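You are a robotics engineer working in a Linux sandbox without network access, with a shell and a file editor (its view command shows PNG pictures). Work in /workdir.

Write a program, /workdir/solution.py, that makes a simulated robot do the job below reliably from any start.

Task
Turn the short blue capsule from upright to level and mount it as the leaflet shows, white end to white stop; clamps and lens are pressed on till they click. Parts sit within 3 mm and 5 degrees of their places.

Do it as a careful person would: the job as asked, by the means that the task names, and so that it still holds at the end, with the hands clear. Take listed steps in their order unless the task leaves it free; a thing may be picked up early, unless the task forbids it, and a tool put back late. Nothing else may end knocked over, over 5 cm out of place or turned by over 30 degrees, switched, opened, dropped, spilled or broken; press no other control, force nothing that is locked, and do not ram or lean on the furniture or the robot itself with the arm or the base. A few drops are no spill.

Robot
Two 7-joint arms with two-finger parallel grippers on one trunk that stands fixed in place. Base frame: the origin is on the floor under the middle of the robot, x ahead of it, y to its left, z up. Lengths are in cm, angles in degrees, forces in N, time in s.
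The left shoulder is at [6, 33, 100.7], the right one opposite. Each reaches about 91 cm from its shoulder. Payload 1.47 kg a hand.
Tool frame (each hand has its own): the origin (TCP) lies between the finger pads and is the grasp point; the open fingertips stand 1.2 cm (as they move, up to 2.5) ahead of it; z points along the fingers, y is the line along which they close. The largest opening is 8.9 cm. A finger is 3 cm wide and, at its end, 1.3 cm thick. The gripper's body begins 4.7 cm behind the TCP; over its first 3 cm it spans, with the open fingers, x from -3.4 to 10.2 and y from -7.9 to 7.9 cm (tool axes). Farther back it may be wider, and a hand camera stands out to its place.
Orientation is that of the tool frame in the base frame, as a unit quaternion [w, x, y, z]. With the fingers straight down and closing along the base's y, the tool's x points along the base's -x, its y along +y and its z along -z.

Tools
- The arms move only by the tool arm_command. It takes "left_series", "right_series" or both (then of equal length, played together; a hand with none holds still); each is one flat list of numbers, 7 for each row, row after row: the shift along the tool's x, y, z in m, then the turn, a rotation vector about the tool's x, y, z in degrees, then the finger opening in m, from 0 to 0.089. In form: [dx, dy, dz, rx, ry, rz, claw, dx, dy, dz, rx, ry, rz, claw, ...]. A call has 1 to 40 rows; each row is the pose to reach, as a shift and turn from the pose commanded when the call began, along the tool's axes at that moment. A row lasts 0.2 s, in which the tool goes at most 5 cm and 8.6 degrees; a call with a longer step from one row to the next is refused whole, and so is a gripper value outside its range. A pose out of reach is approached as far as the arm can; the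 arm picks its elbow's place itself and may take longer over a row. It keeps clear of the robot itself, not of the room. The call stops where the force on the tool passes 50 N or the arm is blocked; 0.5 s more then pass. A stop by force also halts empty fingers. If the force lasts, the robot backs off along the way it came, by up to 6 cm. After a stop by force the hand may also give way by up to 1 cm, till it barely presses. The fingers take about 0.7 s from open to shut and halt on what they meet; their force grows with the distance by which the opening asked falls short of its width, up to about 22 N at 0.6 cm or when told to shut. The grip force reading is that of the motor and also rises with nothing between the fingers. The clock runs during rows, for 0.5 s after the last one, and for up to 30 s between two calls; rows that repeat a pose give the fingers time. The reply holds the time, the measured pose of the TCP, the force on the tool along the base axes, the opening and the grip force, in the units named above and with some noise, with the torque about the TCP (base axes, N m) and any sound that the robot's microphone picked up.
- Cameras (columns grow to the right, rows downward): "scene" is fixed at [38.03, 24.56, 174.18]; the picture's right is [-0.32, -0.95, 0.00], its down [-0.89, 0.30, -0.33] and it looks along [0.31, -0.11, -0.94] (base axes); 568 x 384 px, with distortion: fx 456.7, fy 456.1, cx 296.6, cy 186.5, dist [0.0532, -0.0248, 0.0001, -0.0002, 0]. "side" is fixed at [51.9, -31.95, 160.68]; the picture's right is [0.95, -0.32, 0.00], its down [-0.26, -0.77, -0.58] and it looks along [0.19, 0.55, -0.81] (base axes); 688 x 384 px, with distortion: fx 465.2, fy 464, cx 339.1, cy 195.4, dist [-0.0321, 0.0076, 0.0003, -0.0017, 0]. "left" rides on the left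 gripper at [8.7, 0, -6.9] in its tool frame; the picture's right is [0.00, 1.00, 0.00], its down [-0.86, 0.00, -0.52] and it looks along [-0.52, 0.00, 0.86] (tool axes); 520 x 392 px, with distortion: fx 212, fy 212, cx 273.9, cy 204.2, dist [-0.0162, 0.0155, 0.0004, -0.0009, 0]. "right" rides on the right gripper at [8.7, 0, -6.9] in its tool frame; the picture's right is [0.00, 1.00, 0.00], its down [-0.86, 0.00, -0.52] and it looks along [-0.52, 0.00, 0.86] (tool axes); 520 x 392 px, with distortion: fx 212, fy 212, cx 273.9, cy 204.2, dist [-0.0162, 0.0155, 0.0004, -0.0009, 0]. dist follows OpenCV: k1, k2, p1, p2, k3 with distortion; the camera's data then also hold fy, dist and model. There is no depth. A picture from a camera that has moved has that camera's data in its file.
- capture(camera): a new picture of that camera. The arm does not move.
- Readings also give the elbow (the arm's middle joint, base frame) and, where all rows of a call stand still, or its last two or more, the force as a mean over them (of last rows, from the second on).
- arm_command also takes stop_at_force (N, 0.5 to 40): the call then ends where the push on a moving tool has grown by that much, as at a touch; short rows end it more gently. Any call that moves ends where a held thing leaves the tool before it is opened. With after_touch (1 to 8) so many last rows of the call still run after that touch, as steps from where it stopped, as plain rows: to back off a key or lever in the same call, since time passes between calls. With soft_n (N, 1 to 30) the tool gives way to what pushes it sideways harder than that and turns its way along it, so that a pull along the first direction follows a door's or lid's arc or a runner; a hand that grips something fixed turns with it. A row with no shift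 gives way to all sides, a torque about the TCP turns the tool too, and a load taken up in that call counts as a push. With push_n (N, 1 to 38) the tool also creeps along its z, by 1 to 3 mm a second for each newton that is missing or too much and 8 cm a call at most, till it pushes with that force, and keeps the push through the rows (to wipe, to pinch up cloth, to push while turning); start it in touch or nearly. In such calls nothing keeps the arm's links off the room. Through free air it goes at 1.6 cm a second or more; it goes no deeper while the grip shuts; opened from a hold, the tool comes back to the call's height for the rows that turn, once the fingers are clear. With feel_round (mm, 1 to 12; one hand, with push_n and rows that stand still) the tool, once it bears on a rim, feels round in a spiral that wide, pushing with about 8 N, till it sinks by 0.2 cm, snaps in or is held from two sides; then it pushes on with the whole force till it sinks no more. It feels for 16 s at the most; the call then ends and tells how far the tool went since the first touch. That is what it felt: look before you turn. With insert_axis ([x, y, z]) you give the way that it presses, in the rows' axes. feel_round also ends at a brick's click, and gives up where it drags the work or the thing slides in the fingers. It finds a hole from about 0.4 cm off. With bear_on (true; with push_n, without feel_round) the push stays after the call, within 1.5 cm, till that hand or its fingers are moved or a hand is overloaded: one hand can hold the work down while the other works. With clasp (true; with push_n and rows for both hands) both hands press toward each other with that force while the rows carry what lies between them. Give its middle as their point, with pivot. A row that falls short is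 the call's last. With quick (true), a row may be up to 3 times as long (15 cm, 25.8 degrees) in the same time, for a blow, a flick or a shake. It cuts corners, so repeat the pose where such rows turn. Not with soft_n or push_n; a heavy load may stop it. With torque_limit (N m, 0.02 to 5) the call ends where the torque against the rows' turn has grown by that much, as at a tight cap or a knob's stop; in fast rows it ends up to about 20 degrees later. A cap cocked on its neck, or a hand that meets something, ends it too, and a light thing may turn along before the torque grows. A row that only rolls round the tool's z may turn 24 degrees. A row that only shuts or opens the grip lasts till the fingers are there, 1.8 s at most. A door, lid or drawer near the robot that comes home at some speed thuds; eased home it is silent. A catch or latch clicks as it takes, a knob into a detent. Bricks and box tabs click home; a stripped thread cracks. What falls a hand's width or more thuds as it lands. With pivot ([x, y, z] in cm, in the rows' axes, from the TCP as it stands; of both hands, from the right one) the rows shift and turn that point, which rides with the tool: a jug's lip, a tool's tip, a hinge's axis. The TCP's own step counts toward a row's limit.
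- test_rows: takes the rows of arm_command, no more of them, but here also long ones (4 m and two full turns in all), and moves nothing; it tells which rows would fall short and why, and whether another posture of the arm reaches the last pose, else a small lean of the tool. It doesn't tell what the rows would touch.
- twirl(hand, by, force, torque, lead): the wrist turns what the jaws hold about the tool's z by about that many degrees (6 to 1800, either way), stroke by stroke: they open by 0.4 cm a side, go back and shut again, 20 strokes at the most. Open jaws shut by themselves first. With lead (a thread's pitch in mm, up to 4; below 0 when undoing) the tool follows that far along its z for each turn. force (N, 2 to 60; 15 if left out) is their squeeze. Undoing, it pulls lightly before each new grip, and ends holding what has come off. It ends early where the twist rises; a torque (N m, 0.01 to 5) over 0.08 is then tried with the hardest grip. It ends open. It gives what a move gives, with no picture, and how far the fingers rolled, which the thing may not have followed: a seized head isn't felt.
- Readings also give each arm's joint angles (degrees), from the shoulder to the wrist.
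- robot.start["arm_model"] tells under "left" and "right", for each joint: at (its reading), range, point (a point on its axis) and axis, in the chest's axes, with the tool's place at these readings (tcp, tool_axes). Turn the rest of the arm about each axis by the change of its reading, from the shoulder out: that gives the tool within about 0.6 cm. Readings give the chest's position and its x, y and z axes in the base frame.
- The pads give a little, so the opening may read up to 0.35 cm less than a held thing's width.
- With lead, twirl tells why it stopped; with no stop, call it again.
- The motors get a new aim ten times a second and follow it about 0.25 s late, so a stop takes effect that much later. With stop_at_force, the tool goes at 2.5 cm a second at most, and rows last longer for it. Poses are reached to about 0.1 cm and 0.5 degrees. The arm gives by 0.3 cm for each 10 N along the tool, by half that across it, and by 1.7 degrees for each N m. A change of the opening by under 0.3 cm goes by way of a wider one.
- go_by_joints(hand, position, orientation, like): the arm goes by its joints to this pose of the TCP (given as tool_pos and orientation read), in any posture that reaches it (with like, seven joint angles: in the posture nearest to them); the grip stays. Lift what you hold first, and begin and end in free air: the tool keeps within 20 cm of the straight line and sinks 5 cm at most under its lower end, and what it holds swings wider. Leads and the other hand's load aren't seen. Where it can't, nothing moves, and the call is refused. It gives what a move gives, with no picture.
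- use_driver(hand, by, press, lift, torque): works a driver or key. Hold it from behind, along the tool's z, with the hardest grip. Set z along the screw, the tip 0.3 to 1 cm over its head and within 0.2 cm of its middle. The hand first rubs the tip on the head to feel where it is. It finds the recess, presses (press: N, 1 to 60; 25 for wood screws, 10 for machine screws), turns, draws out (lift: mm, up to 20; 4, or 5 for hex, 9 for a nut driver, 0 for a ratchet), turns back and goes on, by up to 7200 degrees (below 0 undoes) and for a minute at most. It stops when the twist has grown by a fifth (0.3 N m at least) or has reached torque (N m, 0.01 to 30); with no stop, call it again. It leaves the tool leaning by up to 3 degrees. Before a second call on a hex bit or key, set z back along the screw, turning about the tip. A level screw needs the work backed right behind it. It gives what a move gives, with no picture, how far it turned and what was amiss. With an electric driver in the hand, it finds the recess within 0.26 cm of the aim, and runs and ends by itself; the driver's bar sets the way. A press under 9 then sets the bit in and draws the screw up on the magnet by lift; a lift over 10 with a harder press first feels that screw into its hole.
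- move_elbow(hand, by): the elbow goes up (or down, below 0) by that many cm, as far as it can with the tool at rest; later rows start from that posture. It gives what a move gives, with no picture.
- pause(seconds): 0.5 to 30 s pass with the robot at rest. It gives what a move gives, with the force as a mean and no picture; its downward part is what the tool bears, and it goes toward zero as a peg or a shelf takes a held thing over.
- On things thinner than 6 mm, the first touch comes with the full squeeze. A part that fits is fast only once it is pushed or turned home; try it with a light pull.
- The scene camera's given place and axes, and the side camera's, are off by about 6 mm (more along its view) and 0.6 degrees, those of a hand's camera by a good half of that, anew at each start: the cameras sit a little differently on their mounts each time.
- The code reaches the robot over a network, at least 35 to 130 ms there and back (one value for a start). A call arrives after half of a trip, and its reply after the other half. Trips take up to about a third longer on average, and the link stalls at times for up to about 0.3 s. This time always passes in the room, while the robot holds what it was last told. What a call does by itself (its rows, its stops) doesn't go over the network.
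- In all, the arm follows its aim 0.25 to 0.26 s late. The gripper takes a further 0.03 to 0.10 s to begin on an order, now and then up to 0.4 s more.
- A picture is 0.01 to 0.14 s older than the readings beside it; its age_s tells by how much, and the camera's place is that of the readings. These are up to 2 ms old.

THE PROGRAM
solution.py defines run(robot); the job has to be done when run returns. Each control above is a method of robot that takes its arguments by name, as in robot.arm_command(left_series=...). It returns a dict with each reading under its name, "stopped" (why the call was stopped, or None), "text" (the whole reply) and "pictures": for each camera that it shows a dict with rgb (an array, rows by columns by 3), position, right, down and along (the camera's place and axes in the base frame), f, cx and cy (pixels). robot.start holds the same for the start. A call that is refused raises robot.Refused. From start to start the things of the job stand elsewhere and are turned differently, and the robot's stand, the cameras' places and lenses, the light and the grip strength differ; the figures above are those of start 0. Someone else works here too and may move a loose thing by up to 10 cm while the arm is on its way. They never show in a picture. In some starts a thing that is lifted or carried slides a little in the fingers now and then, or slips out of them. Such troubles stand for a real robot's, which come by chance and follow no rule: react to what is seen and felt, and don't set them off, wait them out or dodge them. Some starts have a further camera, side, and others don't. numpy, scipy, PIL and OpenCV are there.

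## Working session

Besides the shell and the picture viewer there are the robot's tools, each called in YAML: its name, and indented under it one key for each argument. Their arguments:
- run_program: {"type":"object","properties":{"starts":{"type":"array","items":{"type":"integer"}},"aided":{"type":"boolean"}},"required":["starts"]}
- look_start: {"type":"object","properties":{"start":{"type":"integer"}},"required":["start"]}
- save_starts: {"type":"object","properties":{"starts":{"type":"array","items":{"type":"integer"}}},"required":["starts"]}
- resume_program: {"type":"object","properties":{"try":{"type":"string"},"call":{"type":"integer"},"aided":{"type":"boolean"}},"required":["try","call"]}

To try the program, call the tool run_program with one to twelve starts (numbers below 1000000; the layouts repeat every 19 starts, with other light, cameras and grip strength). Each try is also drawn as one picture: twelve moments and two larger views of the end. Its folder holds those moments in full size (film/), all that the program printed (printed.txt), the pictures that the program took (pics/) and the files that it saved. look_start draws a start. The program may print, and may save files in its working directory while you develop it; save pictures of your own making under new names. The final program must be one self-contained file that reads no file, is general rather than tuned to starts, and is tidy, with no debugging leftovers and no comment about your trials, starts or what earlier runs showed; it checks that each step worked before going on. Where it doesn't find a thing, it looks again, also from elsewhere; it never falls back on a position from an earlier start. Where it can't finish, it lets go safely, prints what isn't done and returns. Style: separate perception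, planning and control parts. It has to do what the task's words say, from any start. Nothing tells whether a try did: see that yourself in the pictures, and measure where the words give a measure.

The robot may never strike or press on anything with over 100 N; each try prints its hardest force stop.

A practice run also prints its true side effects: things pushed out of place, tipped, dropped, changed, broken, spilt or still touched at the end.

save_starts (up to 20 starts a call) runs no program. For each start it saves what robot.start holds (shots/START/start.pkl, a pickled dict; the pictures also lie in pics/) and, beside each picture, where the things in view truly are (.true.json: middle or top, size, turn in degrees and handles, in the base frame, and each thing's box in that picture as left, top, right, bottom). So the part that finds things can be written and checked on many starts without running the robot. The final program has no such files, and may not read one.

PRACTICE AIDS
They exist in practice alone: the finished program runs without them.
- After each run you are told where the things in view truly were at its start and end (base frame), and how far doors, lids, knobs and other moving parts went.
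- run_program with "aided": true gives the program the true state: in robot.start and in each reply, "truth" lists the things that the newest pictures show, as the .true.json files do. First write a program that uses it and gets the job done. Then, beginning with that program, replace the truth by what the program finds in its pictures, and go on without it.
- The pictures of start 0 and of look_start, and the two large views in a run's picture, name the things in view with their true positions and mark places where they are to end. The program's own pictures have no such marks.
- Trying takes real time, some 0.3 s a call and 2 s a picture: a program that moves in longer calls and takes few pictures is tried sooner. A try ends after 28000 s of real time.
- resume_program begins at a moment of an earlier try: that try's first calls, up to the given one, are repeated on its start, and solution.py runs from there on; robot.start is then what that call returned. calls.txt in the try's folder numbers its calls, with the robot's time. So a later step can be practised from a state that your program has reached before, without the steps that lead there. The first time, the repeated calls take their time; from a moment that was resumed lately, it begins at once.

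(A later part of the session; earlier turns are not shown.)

```bash
cd /workdir/dev; cat p30_scene.py
```

```text
# ======================================================================
# Perception: the bench and the hand
# ======================================================================

def fit_mount(view, opening):
    """How a hand's camera is off its nominal place, from the fingers' outline: (twist, support)."""
    tracer = Tracer(view, finger_shape(opening), view.own[1:2], outline_only=True)
    fits = [fit_edges([tracer], pose(view.pose[:3, :3] @ offset) @ view.tool, view.pose,
                      [0.4] * 3 + [0.3] * 3, 10)
            for offset in grid((-0.5, 0, 0.5), (-0.4, 0, 0.4), [0])]
    tool, support = max(fits, key=lambda fit: fit[1])
    return to_twist(inverse(tool @ CAMERA) @ view.pose), support


def between_pads(grip, grasp):
    """The pose in the tool frame that a part takes from grip as the pads close on it."""
    x, _, z, _, swing, _ = to_twist(grip @ grasp.tool)
    return from_twist([x, 0, z, 0, swing, 0]) @ inverse(grasp.tool)


def fit_grip(view, kind, grip, opening):
    """The pose of a held part in the tool frame, and its support.

    Between the pads a part can only slide along them, mostly downward, and swing about the
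    closing line. It is taken to lie as before unless the picture shows it elsewhere.
    """
    down = -view.tool[2]
    pads = (view.tool @ shift(z=fingertip(opening) - 1)
            @ turn("y", np.degrees(np.arctan2(down[0], down[2]))))
    # The lens is so nearly a ball that a swing would pass for a slide.
    freedom = np.array([0.2, 1, 1, 0.4, 0.1, 0.4]) if kind is LENS else 1
    fits = []
    for nudge in [np.zeros(6), *grid((-0.5, 0, 0.5), [0], (0, 0.7), [0], (-12, 0, 12), [0])]:
        start = pads @ from_twist(nudge * freedom) @ inverse(pads) @ view.tool @ grip
        fits.append(fit_edges([Tracer(view, kind.shape, view.own[:2])], start, pads,
                              np.array([0.25, 0.04, 0.25, 0.5, 3, 0.5]) * freedom, 7))
        if fits[0][1] > 0.65:
            break
    found, support = max(fits, key=lambda fit: fit[1] + 0.1 * (fit is fits[0]))
    before, after = (view.pixels(apply(p, kind.shape.skin)) for p in (view.tool @ grip, found))
    moved = np.linalg.norm(after - before, axis=1)[view.inside(before)].mean() > 0.8
    return inverse(view.tool) @ found if moved else grip, support


def lens_attitude(tracers, rough):
    """The pose of the lens, which is nearly a ball: only its fine outline tells how it lies."""
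    centre = LENS.shape.centre
    middle = apply(rough, centre)

    def misfit(p):
        fits = (fit_edges([t], p, pose(middle), [0.3] * 3 + [0.01] * 3, 3) for t in tracers)
        offsets = [tracer.match(q, [], 3)[1] for tracer, (q, seen) in zip(tracers, fits) if seen]
        blur = np.minimum(np.abs(np.concatenate([[1.5], *offsets])), 1.5).mean()
        return blur + 0.05 * (p[2, 2] < -0.5)       # it seldom stands on its dome

    return min([rough] + [pose(middle - apply(a, centre)) @ a for a in LENS.attitudes(10)], key=misfit)


def round_about(point, radius):
    return [(c - radius, c + radius) for c in point[:2]]


def best_of(found):
    return max(found, key=lambda pair: pair[0])


class Bench:
    """What is known of the things on the bench, kept up to date from pictures."""

    def __init__(self):
        self.leaflet, self.bracket = Thing(LEAFLET), Thing(BRACKET)
        self.parts = [Thing(CAPSULE), Thing(CLAMP), Thing(CLAMP), Thing(LENS)]
        self.things = [self.leaflet, self.bracket, *self.parts]
        self.assembly = BRACKET.shape

    def loose(self, kind=None):
        return [p for p in self.parts if p.seat is None and kind in (None, p.kind)]

    def free_seats(self, kind):
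        return [seat for seat in kind.seats if not any(p.seat is seat for p in self.parts)]

    def seats_for(self, part):
        """The free seats of a part's kind; or just the one that it has dropped into."""
        seats = self.free_seats(part.kind)
        poses = [self.bracket.pose @ seat for seat in seats]
        return [seat for seat, p in zip(seats, poses) if near(part.nearest(p), p, 1, 10)] or seats

    def shape(self, thing):
        return self.assembly if thing is self.bracket else thing.kind.shape

    def placed(self, but=()):
        """(shape, pose) of all that stands on the bench at a known place."""
        return [(self.shape(t), t.pose) for t in self.things if t.pose is not None and t not in but]

    def set_seat(self, part, seat):
        """Count a part as mounted; from then on it is found as a piece of the bracket."""
        part.seat = seat
        part.forget()
        solids = BRACKET.shape.solids + [solid.moved(p.seat) for p in self.parts
                                         if p.seat is not None for solid in p.kind.shape.solids]
        self.assembly = Shape(solids, BLUE, (-2, 0, 4)) if len(self.loose()) < 4 else BRACKET.shape

    # ---------- from afar ----------

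    def spot(self, views, thing, rests):
        """The best (likeness, pose) of a thing anywhere on the bench, by its colours."""
        others = self.placed(but=[thing])
        return best_of(search_bench(view, view.uncovered(others), self.shape(thing), rests, WORK_AREA)
                       for view in views)

    def survey(self, views, things):
        """Look for things that stand as they were laid out."""
        if self.leaflet.pose is None:
            score, p = best_of(map(find_leaflet, views))
            self.leaflet.pose = p if score > 0.5 else None
        for thing in things:
            kind = thing.kind
            score, p = self.spot(views, thing, [turn("z", yaw) @ kind.stand for yaw in kind.yaws])
            thing.pose = p if score > 0.55 else None

    def sighting(self, views, part):
        """The rough pose of a part that may have fallen over, or None."""
        score, p = self.spot(views, part, part.kind.attitudes(15))
        return p if score > 0.65 else None

    def align(self, view):
        """Shift a fixed camera so that it shows the bracket where a hand's camera measured it."""
        offsets = grid(np.arange(-3, 3.1, 0.25), np.arange(-3, 3.1, 0.25), [0])
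        scores = likeness(view, view.uncovered(), self.assembly, pose(offsets) @ self.bracket.pose)
        if scores.max() > 0.55:
            view.pose = pose(-offsets[scores.argmax()]) @ view.pose

    # ---------- from close by ----------

    def refine(self, view, thing, start, play):
        """Fit a thing's edges in a close picture, from a pose that is off by about play."""
        shape, others = self.shape(thing), self.placed(but=[thing, self.leaflet])
        middle = apply(start, shape.centre)
        reach = np.clip(2 + 1.5 * play * view.focal[0] / np.linalg.norm(middle - view.eye), 3, 12)
        is_round = thing.kind is LENS and abs(start[2, 2]) > 0.9
        spread = (play, play, 0.1, 0.3, 0.3, 0.01 if is_round else 8 * play)
        p, support = fit_edges([Tracer(view, shape, view.own + others)], start, pose(middle),
                               spread, reach)
        x, y, _, _, _, yaw = to_twist(about(-middle, p @ inverse(start)))
        return about(middle, shift(x, y) @ turn("z", yaw)) @ start, support

    def white_end_first(self, sights, thing, p):
        """Pose p or the same end for end, as the white mark tells; None if that is in doubt."""
        if not thing.kind.white_end:
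            return p
        contrast = sum(white_contrast(*sight, self.shape(thing), p) for sight in sights)
        if abs(contrast) < 0.7:
            if not thing.seen_close:
                return None
            contrast = p[:3, 0] @ thing.pose[:3, 0]
        return p if contrast > 0 else p @ turn("z", 180)

    def measure(self, view, thing, radius=13.0):
        """Find a thing in a close picture, resting as it did, within radius of where it was.

        Tells whether it was found.
        """
        shape, rest = self.shape(thing), pose(-thing.middle * (1, 1, 0) - (0, 0, BENCH)) @ thing.pose
        mask = view.uncovered(self.placed(but=[thing, self.leaflet]))
        # The lens is nearly a ball: only a close fit of its outline tells how it lies.
        rests, enough = ([rest], 0.78) if thing.kind is LENS else (thing.kind.turns(rest, 10), 0.45)
        score, p = 0.0, None
        if thing.seen_close:
            rate = functools.partial(likeness, view, mask, shape)
            score, p = polish(rate, shape, thing.pose[None], (0.4, 0.4, 0, 0, 0, 3))
        for reach in (4.0, radius):
            if score < 0.75:
                area = round_about(thing.middle, reach + np.hypot(*(apply(rest, shape.anchor)[:2])))
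                score, p = best_of([(score, p), search_bench(view, mask, shape, rests, area)])
        if score < 0.55:
            return False
        p, support = self.refine(view, thing, p, 0.4)
        return support > enough and self.accept([(view, mask)], thing, p)

    def accept(self, sights, thing, p):
        """Take p as a thing's pose if it is clear which end is which; tells whether it is."""
        p = self.white_end_first(sights, thing, p)
        if p is not None:
            thing.pose, thing.seen_close = p, True
        return p is not None

    def locate(self, view, thing, radius=13.0):
        """Measure a thing anew, where it was or else nearby; tells whether it was found."""
        if thing.seen_close:
            p, support = self.refine(view, thing, thing.pose, 0.3)
            if support > 0.4:
                return self.accept([(view, view.uncovered())], thing, p)
        return self.measure(view, thing, radius)

    def measure_neighbours(self, view, thing):
        """Measure the other loose parts that a close picture shows near a thing."""
        for other in self.loose():
            if other is not thing and other.pose is not None and gap(other.pose, thing.pose)[0] < 18:
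                if view.inside(view.pixels(apply(other.pose, other.kind.shape.corners)), 15).all():
                    self.measure(view, other, 4.0)

    def examine(self, views, part, place):
        """Find a part that may lie anyhow near a place, from several sides; tells whether it did."""
        shape, others = part.kind.shape, self.placed(but=[part])
        sights = [(view, view.uncovered(others, shape.look)) for view in views]
        tracers = [Tracer(view, shape, view.own + others) for view in views]

        def fit(start):
            frame = pose(apply(start, shape.centre))
            p, support = fit_edges(tracers, start, frame, [0.3] * 3 + [4] * 3, 5)
            score = joint_likeness(sights, shape, p[None])[0]
            return (score + support) * (score > 0.55 and support > 0.4), p

        score, p = search_space(sights, shape, place, others)
        starts = [self.bracket.pose @ seat for seat in self.free_seats(part.kind)]
        if score > 0.5:
            starts.append(lens_attitude(tracers, fit(p)[1]) if part.kind is LENS else p)
        merit, p = best_of(map(fit, starts))
        if merit < 1.1 or not self.accept(sights, part, self.settled(part.kind, p)):
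            return False
        for twin in self.loose(part.kind):
            if twin is not part and twin.pose is not None and not twin.seen_close:
                if np.linalg.norm(twin.middle - part.middle) < 3.5:     # this was that one
                    twin.forget()
        return True

    def settled(self, kind, p):
        """A measured pose, put right by what is known of how the part can rest there."""
        if kind is LENS:
            p = Thing(kind, p).nearest(turn("y", -90))
        points, middle = apply(p, kind.shape.skin), apply(p, kind.shape.centre)
        on_plate = (np.abs(apply(inverse(self.bracket.pose), points)[:, :2]) < PLATE[:2]).all(1)
        floor = BENCH + PLATE[2] * (on_plate.mean() > 0.5)
        p, rest = max(itertools.product([p @ s for s in kind.symmetries], kind.rests + kind.falls),
                      key=lambda pair: pair[0][2, :3] @ pair[1][2, :3])
        righting = Rotation.align_vectors([(0, 0, 1)], [p[:3, :3] @ rest[2, :3]])[0]
        height, tilt = points[:, 2].min() - floor, np.degrees(righting.magnitude())
        if height < 0.4 and tilt < 6 or height < 1 and not on_plate.any() and tilt < 45:
            p = about(middle, pose(axes=righting.as_matrix())) @ p
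            return shift(z=floor + rest[2, 3] - p[2, 3]) @ p
        return shift(z=max(BENCH - points[:, 2].min(), 0)) @ p

    def shows_seated(self, view, part, seat):
        """Whether a close picture shows a part in a seat, and the right way round."""
        shape, p = part.kind.shape, self.bracket.pose @ seat
        tracer = Tracer(view, shape, view.own + self.placed(but=[part, self.leaflet]))
        found, support = fit_edges([tracer], p, p, (0.2, 0.2, 0.2, 2, 2, 2), 4)
        if part.kind.white_end and white_contrast(view, view.uncovered(), shape, p) < -0.4:
            return False
        return support > 0.4 and near(found, p, 0.7, 8)
```

```bash
cd /workdir/dev; cat p40_arm.py p45_plan.py p47_route.py
```

```text
# ======================================================================
# Planning: the arm
# ======================================================================

class Arm:
    """The kinematics of one arm, from the shoulder out: z, y, z, y, z, y, z joints."""

    UPPER = np.array([5.25, 0, 29.3])
    FORE = np.array([-7.75, 0, 34.25])
    WRIST = np.array([-7.6, 0, 24.68])
    FLANGE = np.diag([-1.0, -1, 1])

    def __init__(self, hand, start):
        model = start.get("arm_model", {}).get(hand)
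        self.side = 1 if hand == "left" else -1
        self.signs = np.array([-self.side, 1] * 3 + [-self.side])
        self.shoulder = np.array([6.0, 33.0 * self.side, 100.7])
        self.limits = np.array([(-175, 175), (-116, 118), (-175, 175), (-3, 181), (-175, 175),
                                (-95, 178), (-175, 175)], float)
        if model:
            self.shoulder = np.add(start["chest position"], model["point"][1])
            self.limits = np.array(model["range"], float)

    def frames(self, joints):
        """Elbow, wrist, forearm axes, tool position and tool axes, for rows of joint angles."""
        q = np.radians(np.asarray(joints, float) * self.signs)
        r = [rotations(axis, q[..., k]) for k, axis in enumerate("zyzyzyz")]
        upper = r[0] @ r[1] @ r[2]
        fore = upper @ r[3]
        hand = fore @ r[4] @ r[5]
        elbow = self.shoulder + upper @ self.UPPER
        wrist = elbow + fore @ self.FORE
        return elbow, wrist, fore, wrist + hand @ self.WRIST, hand @ r[6] @ self.FLANGE

    def tool(self, joints):
        return pose(*self.frames(joints)[3:])

    def balls(self, joints):
        """Balls (x, y, z, radius) round the upper arm and the forearm, for rows of angles."""
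        elbow, wrist, fore = self.frames(joints)[:3]
        bend = elbow + fore @ (self.FORE * (1, 0, 0))
        centres = ([self.shoulder + (elbow - self.shoulder) * k for k in (0.3, 0.65, 1)]
                   + [bend + (wrist - bend) * k + fore[..., 1] * bulge * self.side
                      for k, bulge in zip(np.linspace(0, 1, 6), (0, 0, 4, 7, 6, 2))])
        centres = np.stack(centres, -2)
        radii = np.broadcast_to([7.5, 7.5, 8, 7, 6.5, 6.5, 6, 6, 7], centres.shape[:-1])
        return np.concatenate([centres, radii[..., None]], -1)

    def postures(self, tool):
        """Joint angles that put the tool at this pose, for steps of the last joint's angle."""
        q7 = np.radians(np.arange(-174, 175, 2.0))
        hand = tool[:3, :3] @ self.FLANGE @ rotations("z", -q7)
        span = tool[:3, 3] - hand @ self.WRIST - self.shoulder
        a, b = np.linalg.norm(self.UPPER), np.linalg.norm(self.FORE)
        bend = ((span ** 2).sum(1) - a * a - b * b) / (2 * a * b)
        q7, hand, span, bend = (v[np.abs(bend) < 1] for v in (q7, hand, span, bend))
        q4 = np.arctan2(*self.UPPER[::2]) - np.arctan2(*self.FORE[::2]) + np.arccos(bend)
        in_fore = rotations("y", -q4) @ self.UPPER + self.FORE
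        in_hand = np.einsum("nji,nj->ni", hand, span)
        slope = in_fore[:, 2] / np.hypot(in_hand[:, 0], in_hand[:, 2])
        q7, hand, q4, in_fore, in_hand, slope = (
            v[np.abs(slope) < 1] for v in (q7, hand, q4, in_fore, in_hand, slope))
        found = []
        for branch in BOTH:
            q6 = branch * np.arccos(slope) - np.arctan2(in_hand[:, 0], in_hand[:, 2])
            turned = np.einsum("nij,nj->ni", rotations("y", q6), in_hand)
            q5 = np.arctan2(in_fore[:, 1], in_fore[:, 0]) - np.arctan2(turned[:, 1], turned[:, 0])
            upper = hand @ rotations("y", -q6) @ rotations("z", -q5) @ rotations("y", -q4)
            for s in BOTH:
                q1 = np.arctan2(s * upper[:, 1, 2], s * upper[:, 0, 2])
                q2 = s * np.arccos(np.clip(upper[:, 2, 2], -1, 1))
                q3 = np.arctan2(s * upper[:, 2, 1], -s * upper[:, 2, 0])
                found.append(np.stack([q1, q2, q3, q4, q5, q6, q7], 1))
        joints = (np.degrees(np.concatenate(found)) * self.signs + 180) % 360 - 180
        return joints[self.slack(joints).min(1) > 4]

    def track(self, joints, tool):
        """Rows of postures, changed as little as a nearby tool pose needs; and what they miss by."""
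        nudges = np.r_[np.zeros((1, 7)), np.eye(7) * 0.01]
        for _ in range(4):
            position, axes = self.frames(joints[:, None] + nudges)[3:]
            twist = np.cross(axes, tool[:3, :3], axis=-2).sum(-1) * 15
            errors = np.concatenate([tool[:3, 3] - position, twist], -1)
            slopes = (errors[:, :1] - errors[:, 1:]) / 0.01
            steps = np.linalg.solve(slopes.swapaxes(1, 2) @ slopes + np.eye(6) * 1e-3,
                                    errors[:, 0, :, None])
            joints = joints + np.clip(slopes @ steps, -15, 15)[..., 0]
        return joints, np.linalg.norm(errors[:, 0], axis=1)

    def slack(self, joints):
        return np.minimum(joints - self.limits[:, 0], self.limits[:, 1] - joints)

    def strain(self, joints):
        """How awkward postures are: near a limit, stretched out, twisted or bent back."""
        return ((ramp(self.slack(joints), 25, 0) ** 2).sum(-1) * 2
                + ramp(joints[..., 3], 65, 30) ** 2 * 5 + ramp(joints[..., 5], -50, -80) * 2
                + (joints[..., 2] / 45) ** 2 + (joints[..., 4] / 130) ** 2)


# ======================================================================
# Planning: grasps, routes and paths
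# ======================================================================

BACK = 6.0          # the straight way in to a grasp and out of it
HEADROOM = 10.5     # over the bench, for whatever travels
BERTH = 9.0         # kept from loose parts where there is a choice
PARKED = np.array([-45.0, -15, 0, 115, 0, 80, 0])     # either arm, swung out of the way


def moved_balls(balls, position, axes):
    """Balls given in the tool frame, for rows of tool positions and axes."""
    centres = position[:, None] + np.einsum("nij,kj->nki", axes, balls[:, :3])
    return np.concatenate([centres, np.broadcast_to(balls[:, 3:], centres.shape[:2] + (1,))], -1)


class Obstacles:
    """The bench top, the robot's mast and other arm, and a box round each solid."""

    def __init__(self, placed, other_arm):
        boxes = [(p @ pose(solid.centre), solid.half_size) for shape, p in placed
                 for solid in shape.solids] + [(shift(-2, 0, 120), (9, 7, 50))]
        self.centres = np.array([frame[:3, 3] for frame, _ in boxes])
        self.axes = np.array([frame[:3, :3] for frame, _ in boxes])
        self.halves = np.array([half for _, half in boxes])
        self.other_arm = other_arm

    def clearance(self, balls, bench=True):
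        """For each row of balls, how far they keep from everything."""
        centres, radii = balls[..., :3], balls[..., 3]
        low, high = centres.min((0, 1)) - 12, centres.max((0, 1)) + 12
        size = np.linalg.norm(self.halves, axis=1, keepdims=True)
        least = centres[..., 2] - BENCH if bench else np.full(radii.shape, 99.0)
        for k in np.flatnonzero(((self.centres + size > low) & (self.centres - size < high)).all(1)):
            outside = np.maximum(np.abs((centres - self.centres[k]) @ self.axes[k]) - self.halves[k], 0)
            least = np.minimum(least, np.sqrt((outside ** 2).sum(-1)))
        for ball in self.other_arm:
            if ((ball[:3] + ball[3] > low) & (ball[:3] - ball[3] < high)).all():
                least = np.minimum(least, np.linalg.norm(centres - ball[:3], axis=-1) - ball[3] - 2)
        return (least - radii).min(1)


@dataclass
class Stop:
    """Where and how a hand takes or leaves a part."""
    hand: str
    grasp: Grasp
    part: np.ndarray        # the part's pose there
    above: np.ndarray       # the tool over it, high enough to travel with the part
    clear: np.ndarray       # the empty tool, drawn back and high enough to travel
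    joints: dict            # a posture for each of these two
    cost: float


@dataclass
class Route:
    thing: Thing
    take: Stop
    leave: Stop                 # None where any free spot will do
    cost: float
    seat: np.ndarray = None     # None where the part is only set down, for a new grasp


def cheapest(options):
    return min(filter(None, options), key=lambda option: option.cost, default=None)


class Planner:
    """Chooses postures and paths that reach and touch nothing."""

    def __init__(self, start, bench):
        self.arms = {hand: Arm(hand, start) for hand in HANDS}
        self.bench = bench

    def cover(self, hand, joints):
        """Balls that cover an arm and its hand."""
        arm, joints = self.arms[hand], np.array([joints], float)
        balls = np.concatenate(hand_balls(WIDE_OPEN))
        return np.r_[arm.balls(joints)[0], moved_balls(balls, *arm.frames(joints)[3:])[0]]

    @staticmethod
    def lowest(tool, opening=4.0):
        """The height of the lowest point of a hand."""
        balls = np.concatenate(hand_balls(opening))
        return (apply(tool, balls[:, :3])[:, 2] - balls[:, 3]).min()

    def obstacles(self, hand, but=(), other_joints=PARKED, berth=0):
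        balls, placed = self.cover(other_hand(hand), other_joints), self.bench.placed(but)
        for part in self.bench.loose() if berth else ():
            if part.pose is not None:
                corners = apply(part.pose, part.kind.shape.corners)
                spans = zip(corners.min(0) - (berth, berth, 0), corners.max(0) + (berth, berth, 0))
                placed.append((Shape([Solid(grid(*spans))], grain=10), np.eye(4)))
        return Obstacles(placed, balls[balls[:, 3] > 1])

    def follow(self, hand, tool, further, obstacles):
        """The easiest posture for a tool pose, and on from it to further ones: (cost, postures).

        None if the arm has no such postures that touch nothing.
        """
        arm, body = self.arms[hand], hand_balls(WIDE_OPEN)[1][:-4]
        postures = arm.postures(tool)
        postures = postures[np.argsort(arm.strain(postures))[:75:5]]
        if not len(postures):
            return None
        tracks = [arm.track(postures, other) for other in further]
        runs = np.stack([postures] + [joints for joints, _ in tracks], 1)
        every = runs.reshape(-1, 7)
        links, own = arm.balls(every), moved_balls(body, *arm.frames(every)[3:])
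        apart = np.linalg.norm(links[:, :, None, :3] - own[:, None, :, :3], axis=-1)
        good = (apart - links[:, :, None, 3] - own[:, None, :, 3]).min((1, 2)) > 0
        good &= (obstacles.clearance(links) > 1.5) & (arm.slack(every).min(1) > 3)
        good = np.all([*good.reshape(runs.shape[:2]).T, *(miss < 0.3 for _, miss in tracks)], 0)
        swing = np.abs(runs - runs[:, :1]).max((1, 2))
        costs = np.where(good, arm.strain(runs).max(1) + ramp(swing, 30, 60) * 3, np.inf)
        return (costs.min(), runs[costs.argmin()]) if good.any() else None

    @staticmethod
    def room(grasp, tools, obstacles):
        """How far the hand's body, and its fingers, keep from things on the way through tools."""
        fingers, body = hand_balls(grasp.opening)
        way = np.concatenate([np.linspace(a[:3, 3], b[:3, 3], 4) for a, b in zip(tools, tools[1:])])
        axes = np.broadcast_to(tools[0][:3, :3], (len(way), 3, 3))
        return [obstacles.clearance(moved_balls(balls, way, axes)).min()
                for balls in (body, np.r_[fingers, hand_balls(grasp.width)[0]])]

    def fits(self, hand, grasp, thing, part):
        """Whether there is still room for a grasp, now that its part is known better."""
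        contact = part @ grasp.tool
        tools = (contact @ shift(z=-BACK), contact)
        return min(self.room(grasp, tools, self.obstacles(hand, [thing]))) > -0.05

    def stop(self, hand, kind, grasp, part, obstacles):
        """The Stop for this grasp on a part at this pose, or None if the arm can't make it."""
        contact = part @ grasp.tool
        if contact[2, 2] > 0.05 or self.lowest(contact, grasp.width) < BENCH:
            return None
        back, heights = contact @ shift(z=-BACK), apply(part, kind.shape.corners)[:, 2]
        rise = max(BENCH + HEADROOM, heights.max() + 2) - self.lowest(back)
        clear = shift(z=max(rise, 0)) @ back
        above = shift(z=max(BENCH + HEADROOM - heights.min(), kind.hover + 3)) @ contact
        wide, tight = self.room(grasp, (above, contact, back, clear), obstacles)
        found = wide > 0.4 and tight > 0.08 and self.follow(hand, contact, (above, clear), obstacles)
        if not found:
            return None
        cost, (_, over, drawn_back) = found
        cost += 3 * ramp(cost, 3, 6) + 2 * ramp(wide, 2, 0.4) + ramp(tight, 0.4, 0.08)
        return Stop(hand, grasp, part, above, clear, dict(above=over, clear=drawn_back), cost)

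    def best_stop(self, hand, kind, grasp, part, obstacles):
        return cheapest(self.stop(hand, kind, grasp, part @ s, obstacles) for s in kind.symmetries)

    def footing(self, grasp, spot):
        """A spot on the bench, raised a little where the fingers reach below the part's foot."""
        lack = BENCH + 0.2 - self.lowest(spot @ grasp.tool, grasp.width)
        return shift(z=lack) @ spot if 0.1 < lack < 1.0 else spot

    def resting_places(self, thing):
        """Free points of the bench to set a part down at, the handiest first."""
        size = np.ptp(thing.kind.shape.corners, axis=0).max() / 2
        spots = grid(np.arange(57.0 + size / 3, 72, 3), np.arange(-33, 34, 3), [BENCH])
        balls = np.c_[spots + (0, 0, 3), np.zeros(len(spots))][:, None]
        room = Obstacles(self.bench.placed([thing]), ()).clearance(balls, bench=False) - size
        order = np.argsort((spots[:, 0] - 55) / 4 + np.abs(spots[:, 1]) / 6 + 4 * ramp(room, 8, 2))
        chosen = []
        for spot in spots[order[room[order] > 2]]:
            if len(chosen) < 6 and all(np.linalg.norm(spot - other) > 7 for other in chosen):
                chosen.append(spot)
        return chosen

    def lookout(self, target, distance, slant, swing=0.0):
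        """A (hand, posture) from which a hand's camera has a good view of target, or None.

        The line of sight leans by slant, and comes from the robot's side but for the swing.
        """
        options = []
        for hand in HANDS:
            obstacles = self.obstacles(hand, berth=BERTH)
            x, y, _ = target - self.arms[hand].shoulder
            for aside, roll, farther in itertools.product((0, 25, -25), (0, 80, -80, 150, -150), (0, 7)):
                # The target is to show above the fingers, 17 degrees off the tool's z.
                heading = np.degrees(np.arctan2(y, x)) + aside + swing
                tool = (pose(target) @ turn("z", heading) @ turn("y", -slant) @ DOWN @ turn("z", roll)
                        @ shift(z=-distance - farther) @ turn("y", 17) @ pose(-CAMERA[:3, 3]))
                balls = moved_balls(np.concatenate(hand_balls(WIDE_OPEN)), tool[None, :3, 3],
                                    tool[None, :3, :3])
                found = obstacles.clearance(balls)[0] > 3 and self.follow(hand, tool, (), obstacles)
                if found:
                    folded = ramp(found[1][0, 3], 125, 160) + ramp(found[1][0, 5], 10, -40)
                    cost = found[0] + folded + abs(aside) / 30 + farther / 5 + abs(y) / 30
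                    options.append((cost + abs(roll) / 300, hand, found[1][0]))
        return min(options, key=lambda option: option[0])[1:] if options else None

    def passable(self, hand, joints, target, load):
        """Whether a short straight move from this posture arrives and touches nothing."""
        arm, obstacles = self.arms[hand], self.obstacles(hand)
        (goal,), (miss,) = arm.track(joints[None], target)
        way, balls = np.linspace(joints, goal, 6), np.r_[hand_balls(WIDE_OPEN)[1], load]
        balls = np.concatenate([moved_balls(balls, *arm.frames(way)[3:]), arm.balls(way)], 1)
        return miss < 0.3 and arm.slack(goal).min() > 3 and obstacles.clearance(balls).min() > 1

    def paths(self, hand, start, goal, load=np.zeros((0, 4)), other_joints=PARKED, berth=BERTH):
        """Paths from start to goal, the best first, each as the postures to pass on the way.

        Load is balls round a held part. Loose parts get a wide berth: they may be moved.
        """
        arm = self.arms[hand]
        obstacles = self.obstacles(hand, other_joints=other_joints, berth=berth)
        fingers, body = hand_balls(WIDE_OPEN)
        balls = np.r_[fingers[::3], body, load]

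        def clearances(joints):
            tool = moved_balls(balls, *arm.frames(joints)[3:])
            return obstacles.clearance(np.concatenate([tool, arm.balls(joints)], 1))

        nodes = [np.array(start, float), np.array(goal, float)]
        ends = clearances(np.array(nodes))
        for joints in nodes[:2]:
            raised, tool = joints, arm.tool(joints)
            inward = unit((arm.shoulder - tool[:3, 3]) * (1, 1, 0))
            for rise in (8, 18):
                raised = arm.track(raised[None], pose(inward * rise / 2 + (0, 0, rise)) @ tool)[0][0]
                nodes.append(raised)
            nodes.append(np.r_[joints[0] + joints[2], -20, 0, 100, 0, 80, joints[6]])
        nodes[2:] = [node for node in nodes[2:] if arm.slack(node).min() > 2]

        @functools.lru_cache(maxsize=None)
        def length(a, b):
            """Of the leg between two nodes; it counts more the closer it comes to things."""
            steps = int(np.abs(nodes[b] - nodes[a]).max() / 4) + 3
            room, part = clearances(np.linspace(nodes[a], nodes[b], steps)), np.linspace(0, 1, steps)
            wanted = np.minimum(ends[0] - 0.5 + 6 * part if a == 0 else 4, 4)
            wanted = np.minimum(ends[1] - 0.5 + 6 * (1 - part) if b == 1 else 4, wanted)
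            short = max((wanted - room).max(), 0)
            if (room < np.minimum(wanted, 1.5)).any():
                return np.inf
            return 30 + np.linalg.norm(nodes[b] - nodes[a]) + 150 * short

        ways = [(0, *between, 1) for count in range(4)
                for between in itertools.permutations(range(2, len(nodes)), count)]
        lengths = [sum(map(length, way, way[1:])) for way in ways]
        if berth and min(lengths) == np.inf:
            return self.paths(hand, start, goal, load, other_joints, 0)
        return [[nodes[k] for k in ways[n][1:]] for n in np.argsort(lengths) if lengths[n] < np.inf]
class Router:
    """Chooses the hand and grasp that bring a part to a seat, or at least nearer to one.

    Where no one grasp serves both ends, the part is set down in between and grasped anew.
    Shunned counts how often each (hand, grasp) has failed.
    """

    RELAY = 4.0     # the cost of setting down in between

    def __init__(self, planner, thing, shunned):
        self.planner, self.thing, self.kind, self.shunned = planner, thing, thing.kind, shunned
        self.obstacles = {hand: planner.obstacles(hand, [thing]) for hand in HANDS}
        self.places = planner.resting_places(thing)

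    def price(self, stop):
        return stop.cost + stop.grasp.cost / 2 + self.shunned[stop.hand, stop.grasp]

    def stop(self, hand, grasp, part):
        return self.planner.best_stop(hand, self.kind, grasp, part, self.obstacles[hand])

    def stops(self, grasps, part):
        """The Stops of both hands with these grasps on the part at a pose, the best first."""
        stops = [self.stop(hand, grasp, part) for hand in HANDS for grasp in grasps]
        return sorted(filter(None, stops), key=self.price)

    def serves(self, grasp, rest):
        """Whether a grasp keeps the hand off the bench with the part in this rest."""
        spots = [self.planner.footing(grasp, shift(z=BENCH) @ rest @ s) for s in self.kind.symmetries]
        return any((spot @ grasp.tool)[2, 2] < 0.05
                   and self.planner.lowest(spot @ grasp.tool, grasp.width) > BENCH + 0.08
                   for spot in spots)

    def link(self, stops, spot):
        """The best Route from one of these Stops to a spot on the bench, or None."""
        pairs = [(stop, self.stop(stop.hand, stop.grasp, self.planner.footing(stop.grasp, spot)))
                 for stop in stops]
        return cheapest(Route(self.thing, a, b, self.price(a) + b.cost) for a, b in pairs if b)

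    def relays(self, takes, leaves, rests, to_beat=np.inf):
        """Routes to those spots on the bench from which one of the leaves can be reached."""
        routes = []
        for rest in rests:
            firsts, seconds = ([s for s in stops if self.serves(s.grasp, rest)][:5]
                               for stops in (takes, leaves))
            if not firsts or not seconds:
                continue
            least = self.price(firsts[0]) + self.price(seconds[0]) + self.RELAY
            spots = [pose(place) @ turned for place in self.places
                     for turned in self.kind.turns(rest, 30)]
            for spot in spots if least + 1 < to_beat else ():
                first = self.link(firsts, spot)
                second = first and self.link(seconds, spot)
                if second:
                    routes.append(replace(first, cost=first.cost + second.cost + self.RELAY))
                    to_beat = min(to_beat, routes[-1].cost)
                    if to_beat < least + 2.5:
                        break
        return routes

    def routes(self, takes):
        """Routes from these Stops to a seat, or to a spot from which one grasp leads there."""
        bench, thing, kind = self.planner.bench, self.thing, self.kind
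        seats = [(seat, stop) for seat in bench.seats_for(thing)
                 for stop in self.stops(kind.grasps, bench.bracket.pose @ seat)]
        routes = [Route(thing, take, leave, self.price(take) + self.price(leave), seat)
                  for take in takes for seat, leave in seats
                  if take.hand == leave.hand and take.grasp is leave.grasp]
        leaves = sorted((stop for _, stop in seats), key=self.price)
        to_beat = min((route.cost for route in routes), default=np.inf)
        return routes + self.relays(takes, leaves, kind.rests, to_beat)

    def detours(self, takes):
        """Routes that only lay a part down in the open, a handier way round."""
        kind, leaves = self.kind, {}
        for place, turned in itertools.product(self.places[:1], kind.turns(kind.rests[-1], 90)):
            for hand, grasp in itertools.product(HANDS, kind.rescues):
                stop = self.stop(hand, grasp, self.planner.footing(grasp, pose(place) @ turned))
                leaves[hand, grasp] = stop or leaves.get((hand, grasp))
        return self.relays(takes, sorted(filter(None, leaves.values()), key=self.price), kind.falls)

    def extractions(self):
        """Routes that only get a part out of a tight spot."""
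        part = self.thing.pose
        stops = (self.planner.stop(hand, self.kind, grasp, part, self.obstacles[hand])
                 for grasp in plucks(self.kind, tuple(-part[2, :3].round(2))) for hand in HANDS)
        return [Route(self.thing, stop, None, self.price(stop))
                for stop in itertools.islice(filter(None, stops), 20)]

    def first_free(self, routes):
        """The cheapest of these Routes that an arm has a path to, or None."""
        return next((route for route in sorted(routes, key=lambda route: route.cost)[:12]
                     if self.planner.paths(route.take.hand, PARKED, route.take.joints["clear"])),
                    None)

    def route(self):
        """The best Route, or None."""
        thing, kind = self.thing, self.kind
        route = not thing.fallen and self.first_free(self.routes(self.stops(kind.grasps, thing.pose)))
        if not route:
            takes = self.stops(kind.grasps + kind.rescues, thing.pose)
            route = self.first_free(self.routes(takes)) or self.first_free(self.detours(takes))
        return route or self.first_free(self.extractions())
```

```bash
cd /workdir/dev; cat p50_rig.py p60_job.py appendix.py drop.py ed.py ov.sh
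```

```text
# ======================================================================
# Control: the robot's calls
# ======================================================================

class Rig:
    """The robot's moves and readings, in terms of poses."""

    def __init__(self, robot):
        self.robot, self.readings = robot, dict(robot.start)
        self.aims = {hand: self.tool(hand) for hand in HANDS}      # the poses last commanded
        self.claws = dict.fromkeys(HANDS, WIDE_OPEN)
        self.force = np.zeros(3)    # on the tool that was last commanded
        self.clicked = False

    def tool(self, hand):
        w, x, y, z = self.readings[f"{hand}_orientation"]
        return pose(self.readings[f"{hand}_tool_pos"], Rotation.from_quat([x, y, z, w]).as_matrix())

    def joints(self, hand):
        return np.array(self.readings[f"{hand}_joint angles"], float)

    def width(self, hand):
        return self.readings[f"{hand}_gripper_width"]

    def call(self, hand, aim, control, /, **arguments):
        """Make a call that ends at aim if all goes well; gives why it was stopped, or None."""
        reply = control(**arguments)
        self.readings.update(reply)
        self.force = np.array(reply.get(f"{hand}_mean force", reply[f"{hand}_wrist_force"]), float)
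        self.clicked |= any(word in str(reply.get("heard")) for word in ("snap", "click"))
        arrived = not reply["stopped"] and near(aim, self.tool(hand), 0.35, 1.5)
        self.aims[hand] = aim if arrived else self.tool(hand)
        return reply["stopped"]

    def play(self, hand, twists, **options):
        """Rows of twists from the pose last commanded."""
        rows = [[*twist[:3] / 100, *twist[3:], self.claws[hand] / 100] for twist in twists]
        options[f"{hand}_series"] = np.ravel(rows).tolist()
        aim = self.aims[hand] @ from_twist(twists[-1])
        return self.call(hand, aim, self.robot.arm_command, **options)

    def move(self, hand, target, step=2.0, rest=1, **options):
        """Go straight to a pose, by about step in each row, and rest there for some rows."""
        twist = to_twist(inverse(self.aims[hand]) @ target)
        rows = max(np.linalg.norm(twist[:3]) / step, np.linalg.norm(twist[3:]) / 4)
        parts = np.linspace(0, np.pi, min(int(rows), 33) + 3)[1:]
        return self.play(hand, np.outer([*(1 - np.cos(parts)) / 2] + [1] * rest, twist), **options)

    def rise(self, hand, height):
        """Shift the tool up a little, whatever it bears on, and read the force there."""
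        self.move(hand, shift(z=height) @ self.aims[hand], 0.3, rest=4)

    def grip(self, hand, opening):
        self.claws[hand] = opening
        self.play(hand, np.zeros((1, 6)))

    def push(self, hand, force, rows=10, **options):
        """Push straight down with a force; the push stays on."""
        down = (-self.aims[hand][2, :3]).tolist()
        stopped = self.play(hand, np.zeros((rows, 6)), push_n=force, insert_axis=down, **options)
        self.aims[hand] = self.tool(hand)
        return stopped

    def feel(self, hand):
        """The mean force on the tool at rest."""
        self.play(hand, np.zeros((4, 6)))
        return self.force

    def go_by_joints(self, hand, arm, goal):
        tool = arm.tool(goal)
        x, y, z, w = Rotation.from_matrix(tool[:3, :3]).as_quat().tolist()
        return self.call(hand, tool, self.robot.go_by_joints, hand=hand, like=goal.tolist(),
                         position=tool[:3, 3].tolist(), orientation=[w, x, y, z])

    def go_by_rows(self, hand, arm, goal):
        """Lead the tool along the way that it takes on a straight line in the joints."""
        start, parts = self.joints(hand), (1 - np.cos(np.linspace(0, np.pi, 25)[1:])) / 2
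        return self.play(hand, [to_twist(inverse(self.aims[hand]) @ arm.tool(joints))
                                for joints in start + np.outer(parts, goal - start)])

    def swing(self, hand, arm, goal):
        """Go to a posture along a straight line in the joints, in short legs."""
        start = self.joints(hand)
        legs = int((np.abs(goal - start) / ([45] * 6 + [110])).max()) + 1
        for joints in np.linspace(start, goal, legs + 1)[1:]:
            try:
                stopped = self.go_by_joints(hand, arm, joints)
            except self.robot.Refused:
                if self.claws[hand]:
                    raise
                # With a load, even free ways are refused at times.
                halfway = (self.joints(hand) + joints) / 2
                stopped = self.go_by_rows(hand, arm, halfway) or self.go_by_rows(hand, arm, joints)
            if stopped:
                return stopped
        return None

    def picture(self, camera):
        return self.robot.capture(camera=camera)["pictures"][camera]


# ======================================================================
# The job
# ======================================================================

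class Job:
    """The leaflet's steps in their order, each tried again when it goes wrong."""

    STEPS = (CAPSULE, CLAMP, CLAMP, LENS)
    TRIES = 14      # for each step; setting a part down for a new grasp counts as one

    def __init__(self, robot):
        self.worker = Worker(robot)
        self.bench, self.planner = self.worker.bench, self.worker.planner
        self.shunned = collections.Counter()    # failures of each (hand, grasp)
        self.surveyed = False
        self.searches = 0       # of the whole bench, in vain

    def find(self, kind):
        """Make sure of where the bracket and the loose parts of a kind are."""
        worker, bench, bracket = self.worker, self.bench, self.bench.bracket
        if bracket.pose is None:
            for views in worker.scan():
                bench.survey(views, [bracket] + bench.parts * (not self.surveyed))
                self.surveyed = True
                if bracket.pose is not None:
                    break
            else:
                raise Lost("the bracket is nowhere to be seen")
        if not bracket.seen_close:
            worker.inspect(bracket)
        for part in bench.loose(kind) * 2:      # finding one clamp can put the other in doubt
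            if part.pose is None:
                worker.track_down(part)
            if kind.white_end and not part.seen_close:
                worker.inspect(part)

    def choose(self, kind):
        """The best route for a part of this kind; one that has fallen comes first."""
        parts = [part for part in self.bench.loose(kind) if part.pose is not None]
        for group in ([p for p in parts if p.fallen], [p for p in parts if not p.fallen]):
            route = cheapest(Router(self.planner, part, self.shunned).route() for part in group)
            if route:
                return route
        for part in parts:
            part.forget()
        raise Trouble(f"no way leads from the {kind.name} to its seat")

    def advance(self, kind):
        """Bring one part of this kind to its seat, or a step nearer to it."""
        self.find(kind)
        route = self.choose(kind)
        hand = route.take.hand
        try:
            self.worker.take(route.thing, route.take)
            if route.leave is None:
                self.worker.put_aside(hand)
            elif route.seat is None:
                self.worker.set_down(hand, route.leave.part)
            else:
                self.worker.mount(hand, route.seat, route.leave.part)
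        except Trouble as trouble:
            self.shunned[hand, route.take.grasp] += not isinstance(trouble, Moved)
            raise

    def attempt(self, action, *arguments):
        """Do something that may fail; tells whether it worked."""
        try:
            action(*arguments)
        except (Trouble, self.worker.rig.robot.Refused) as trouble:
            print(f"Trouble: {trouble}.")
            self.searches += isinstance(trouble, Lost)
            return False
        return True

    def clear_hands(self):
        """Get both hands empty and clear of the things."""
        worker = self.worker
        for hand in HANDS:
            for release in (worker.put_aside, worker.put_aside, worker.give_up):
                if worker.loads[hand]:
                    self.attempt(release, hand)
            self.attempt(worker.draw_back, hand)

    def step(self, kind):
        """Mount one part of this kind; tells whether that was done."""
        count = len(self.bench.loose(kind))
        for _ in range(self.TRIES):
            if not self.attempt(self.advance, kind):
                self.clear_hands()
            if len(self.bench.loose(kind)) < count:
                return True
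            if self.searches == 3:
                break
        return False

    def run(self):
        self.clear_hands()
        done = all(self.step(kind) for kind in self.STEPS)
        for hand in HANDS:
            self.attempt(self.worker.park, hand)
        if done:
            print("Done: capsule, both clamps and lens are mounted.")
        else:
            print("Not mounted:", ", ".join(part.kind.name for part in self.bench.loose()))


def run(robot):
    Job(robot).run()


# ---------------- DEV APPENDIX ----------------
import pickle, time, traceback, builtins
np.set_printoptions(precision=2, suppress=True, linewidth=200)
LOG=[]; TRUTH={'t':None}; LOGF=open('log.txt','w'); DROP={}
def log(*a): builtins.print(*a,file=LOGF,flush=True)
def print(*a): builtins.print(*a); log('>>',*a)
def true_pose(t):
    c=t['centre']; n=t['name']
    if 'blue' in n:
        if t['tilt']==90 and c[2]>82: return shift(c[0],c[1],74)@turn('z',t['yaw']+180)@CAPSULE.stand
        return shift(*c)@turn('z',t['yaw'])@shift(z=-0.4) if t['tilt']<3 else None
    h={'bracket':2.6,'clamp':3.55,'lens':1.1}[n.split()[-1]]
    return shift(c[0],c[1],c[2]-h)@turn('z',t['yaw']) if t['tilt']<4 else None
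def terr(kind,p):
    if not TRUTH['t'] or p is None: return ''
    ts=[t for t in TRUTH['t'] if t['name'].split()[-1]==kind.name]
    if not ts: return 'notruth'
    m=apply(p,kind.shape.centre); t=min(ts,key=lambda t:np.linalg.norm(np.array(t['centre'])-m))
    if true_pose(t) is None: return f"ERRC {m-t['centre']} tilt {np.degrees(np.arccos(np.clip(p[2,2],-1,1))):.0f} vs {t['tilt']} yaw {np.degrees(np.arctan2(p[1,0],p[0,0])):.0f} vs {t['yaw']} z{t['centre'][2]}"
    q=Thing(kind,true_pose(t)).nearest(p)
    return f"ERR {to_twist(inverse(q)@p)} tilt{t['tilt']}"
def _wrap(cls,name,after,before=None):
    f=getattr(cls,name) if cls else globals()[name]
    def g(*a,**k):
        t0=time.process_time()
        if before: before(*a,**k)
        r=f(*a,**k); after(r,time.process_time()-t0,*a,**k); return r
    if cls: setattr(cls,name,g)
    else: globals()[name]=g
def _call(r,dt,self,hand,aim,control,/,**k):
    R=self.readings
    if R.get('truth'): note(R['truth'],self)
    NC[0]+=1
    ex={a:b for a,b in k.items() if 'series' not in a and a not in('hand','position','orientation','like','insert_axis')}
    n=len(k.get(hand+'_series',[]))//7
    extra=[l[:150] for l in R['text'].split('\n') if not l.startswith(('left_','right_','chest','clock','right joints','left joints','stopped'))]
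    log(f"   #{NC[0]} t={R['clock']} {hand[0]} {'goj' if not n else 'rows%d'%n} {ex or ''} at {np.array(R[hand+'_tool_pos'])} e{self.tool(hand)[:3,3]-aim[:3,3]} F{self.force} w{R[hand+'_gripper_width']}",(f"q{self.joints(hand).round().astype(int)}" if not n else ''),(r[:110] if r else ''),extra or '')
NC=[0]; KNOWN=[]
def note(truth,rig):
    TRUTH['t']=truth
    for t in truth:
        c=np.array(t['centre']); n=t['name'].split()[-1]
        if any(rig.claws[h]==0 and rig.width(h)>1 and np.linalg.norm(rig.tool(h)[:3,3]-c)<7 for h in HANDS): continue
        if not any(k[0]==n and np.linalg.norm(k[1]-c)<0.5 and abs(k[2]-t['tilt'])<8 for k in KNOWN):
            KNOWN.append((n,c,t['tilt'])); log('STATE',n,c,t['tilt'],t['yaw'])
_wrap(Rig,'call',_call)
_rigcall=Rig.call
def _refusal(self,hand,aim,control,/,**k):
    try: return _rigcall(self,hand,aim,control,**k)
    except self.robot.Refused as e:
        log('>> REFUSED',hand,self.joints(hand).round(),'->',np.round(k.get('like',[])),str(e)[:260]); raise
Rig.call=_refusal
def _picture(self,camera):
    r=self.robot.capture(camera=camera); NC[0]+=1
    if r.get('truth'): note(r['truth'],self)
    return r['pictures'][camera]
Rig.picture=_picture
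def _look(v,dt,self,cam):
    LOG.append(dict(cam=cam,rgb=v.rgb.astype('uint8'),pose=v.pose,focal=v.focal,centre=v.centre,lens=v.lens,arms=v.arms,tool=v.tool,truth=TRUTH['t'],width=self.rig.width(cam) if cam in HANDS else None,
        load=(self.loads[cam].thing.kind.name,self.loads[cam].grip) if self.loads.get(cam) else None,things=[(t.kind.name,t.pose,t.seen_close,t.seat) for t in self.bench.things]))
    log(f"  look {len(LOG)-1} {cam} {dt:.1f}s", np.median(self.mounts[cam],axis=0) if cam in HANDS and 0<len(self.mounts[cam])<3 and not self.loads[cam] else '')
_wrap(Worker,'look',_look)
_KS={k.shape:k for k in(BRACKET,CAPSULE,CLAMP,LENS)}
def _found(tag):
    def f(r,dt,*a):
        k=_KS.get([x for x in a if isinstance(x,Shape)][0],BRACKET)
        log('   ',tag,k.name,'%.2f'%r[0],None if r[1] is None else r[1][:3,3],terr(k,r[1]),'%.1fs'%dt)
    return f
_wrap(None,'search_bench',_found('search')); _wrap(None,'search_space',_found('SPACE'))
_wrap(None,'fit_edges',lambda r,dt,tr,*a: log('    FREEFIT %.2f'%r[1],terr(_KS[tr[0].shape],r[0])) if len(tr)>1 and r[1]>(0.7 if tr[0].shape is LENS.shape else 0.35) else None)
_wrap(None,'white_contrast',lambda r,dt,*a: log('    white %.2f'%r) if abs(r)<0.7 and r else None)
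_wrap(None,'fit_mount',lambda r,dt,v,o: log('    mount',r[0],'%.2f'%r[1]) if r[1]<0.75 else None)
_wrap(None,'fit_grip',lambda r,dt,v,kind,grip,o: log('    grip',kind.name,'d',to_twist(r[0]@inverse(grip)),'%.2f'%r[1],terr(kind,v.tool@r[0]),'%.1fs'%dt))
_wrap(Bench,'refine',lambda r,dt,b,v,th,start,play: log('    refine',th.kind.name,r[0][:3,3],'d',to_twist(inverse(start)@r[0])[[0,1,2,5]],'%.2f'%r[1],terr(th.kind,r[0])))
_wrap(Bench,'settled',lambda r,dt,b,k,p: log('    SETTLED',k.name,r[:3,3],r[2,:3],terr(k,r)))
_wrap(Bench,'shows_seated',lambda r,dt,b,v,p,s: log('    SHOWS',p.kind.name,r))
def _gi(g,kind): return (kind.grasps+kind.rescues).index(g) if g in kind.grasps+kind.rescues else f'PLUCK w{g.width:.1f} gc{g.cost:.1f}'
def _d(st,kind): return st and f"{st.hand} g{_gi(st.grasp,kind)} c={st.cost:.1f} q={st.joints['above'].round().astype(int)} at {st.part[:3,3]} up{st.part[2,:3].round(1)}"
_wrap(Job,'choose',lambda r,dt,j,kind: log('ROUTE',kind.name,_d(r.take,kind),'->',_d(r.leave,kind),'SEAT' if r.seat is not None else 'DOWN','%.1fs'%dt))
for _n in('lower','holds','press','seat'): _wrap(Worker,_n,lambda r,dt,*a,_n=_n: log('  ',_n.upper(),'=',r))
for _n in('take','mount','set_down','inspect','examine','track_down','overview','confirm','put_aside','give_up'): _wrap(Worker,_n,lambda *a,**k:None,lambda *a,_n=_n,**k: log('==',_n))
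_run=run
def run(robot):
    TRUTH['t']=robot.start.get('truth')
    try: _run(robot)
    except Exception: print(traceback.format_exc())
    log('CPU',time.process_time())
    pickle.dump(LOG,open('log.pkl','wb'))

# ---- injected drops ----
import random
RND=random.SystemRandom(); BUDGET=dict(capsule=1,clamp=3,lens=2); W=[]
_wrap(Worker,'__init__',lambda r,dt,self,robot: W.append(self))
_rc=Rig.call
def _dropcall(self,hand,aim,control,/,**k):
    ld=W[0].loads[hand] if W else None
    if ld and self.claws[hand]==0 and self.width(hand)>0.3 and not BUSY and BUDGET[ld.thing.kind.name]>0 and 'push_n' not in k and k.get('stop_at_force',6)==6:
        kind=ld.thing.kind; p=self.tool(hand)@ld.grip; low=apply(p,kind.shape.corners)[:,2].min()-BENCH
        over=np.linalg.norm((p[:3,3]-W[0].bench.bracket.pose[:3,3])[:2])<7
        if low>(7.7 if kind is LENS else 4.5) and RND.random()<((0.5 if kind is CAPSULE else 0.3) if over else 0.06):
            BUSY.append(1); BUDGET[kind.name]-=1; log('>> INJECT',kind.name,p[:3,3],'low %.1f'%low,'over' if over else '')
            a=RND.uniform(0,6.28); v=self.tool(hand)[:3,:3].T@np.array([np.cos(a),np.sin(a),0])*(RND.choice([0,0.4,1.0]) if low>9.5 else 0)/100
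            o=min(ld.grasp.width+1.5,8.9)/100; rows=[]
            for s,c in zip((1,2,3,4,4,3,2,1,0,0),(0,o,o,o,o,o,0,0,0,0)): rows+=[*(v*s),0,0,0,c]
            self.readings.update(self.robot.arm_command(**{hand+'_series':list(map(float,rows))})); NC[0]+=1
            self.robot.pause(seconds=2); NC[0]+=1
            BUSY.pop()
    return _rc(self,hand,aim,control,**k)
BUSY=[]; Rig.call=_dropcall
def sub(f,*pairs):
    s=open(f).read()
    for a,b in zip(pairs[::2],pairs[1::2]):
        assert s.count(a)==1,(f,s.count(a),a)
        s=s.replace(a,b)
    open(f,'w').write(s)
def between(f,a,b,new):
    s=open(f).read(); i=s.index(a); j=s.index(b,i) if b else len(s)
    open(f,'w').write(s[:i]+new+s[j:])
#!/bin/bash
grep -E "^>>|^ROUTE|^STATE|SPACE|FREEFIT|SETTLED|SHOWS.*False|SEAT = False|^CPU" /workdir/runs/$1/log.txt | tail -n +${2:-6} | sed -E 's/ q=\[[^]]*\]//g; s/ +/ /g' | cut -c1-190
```

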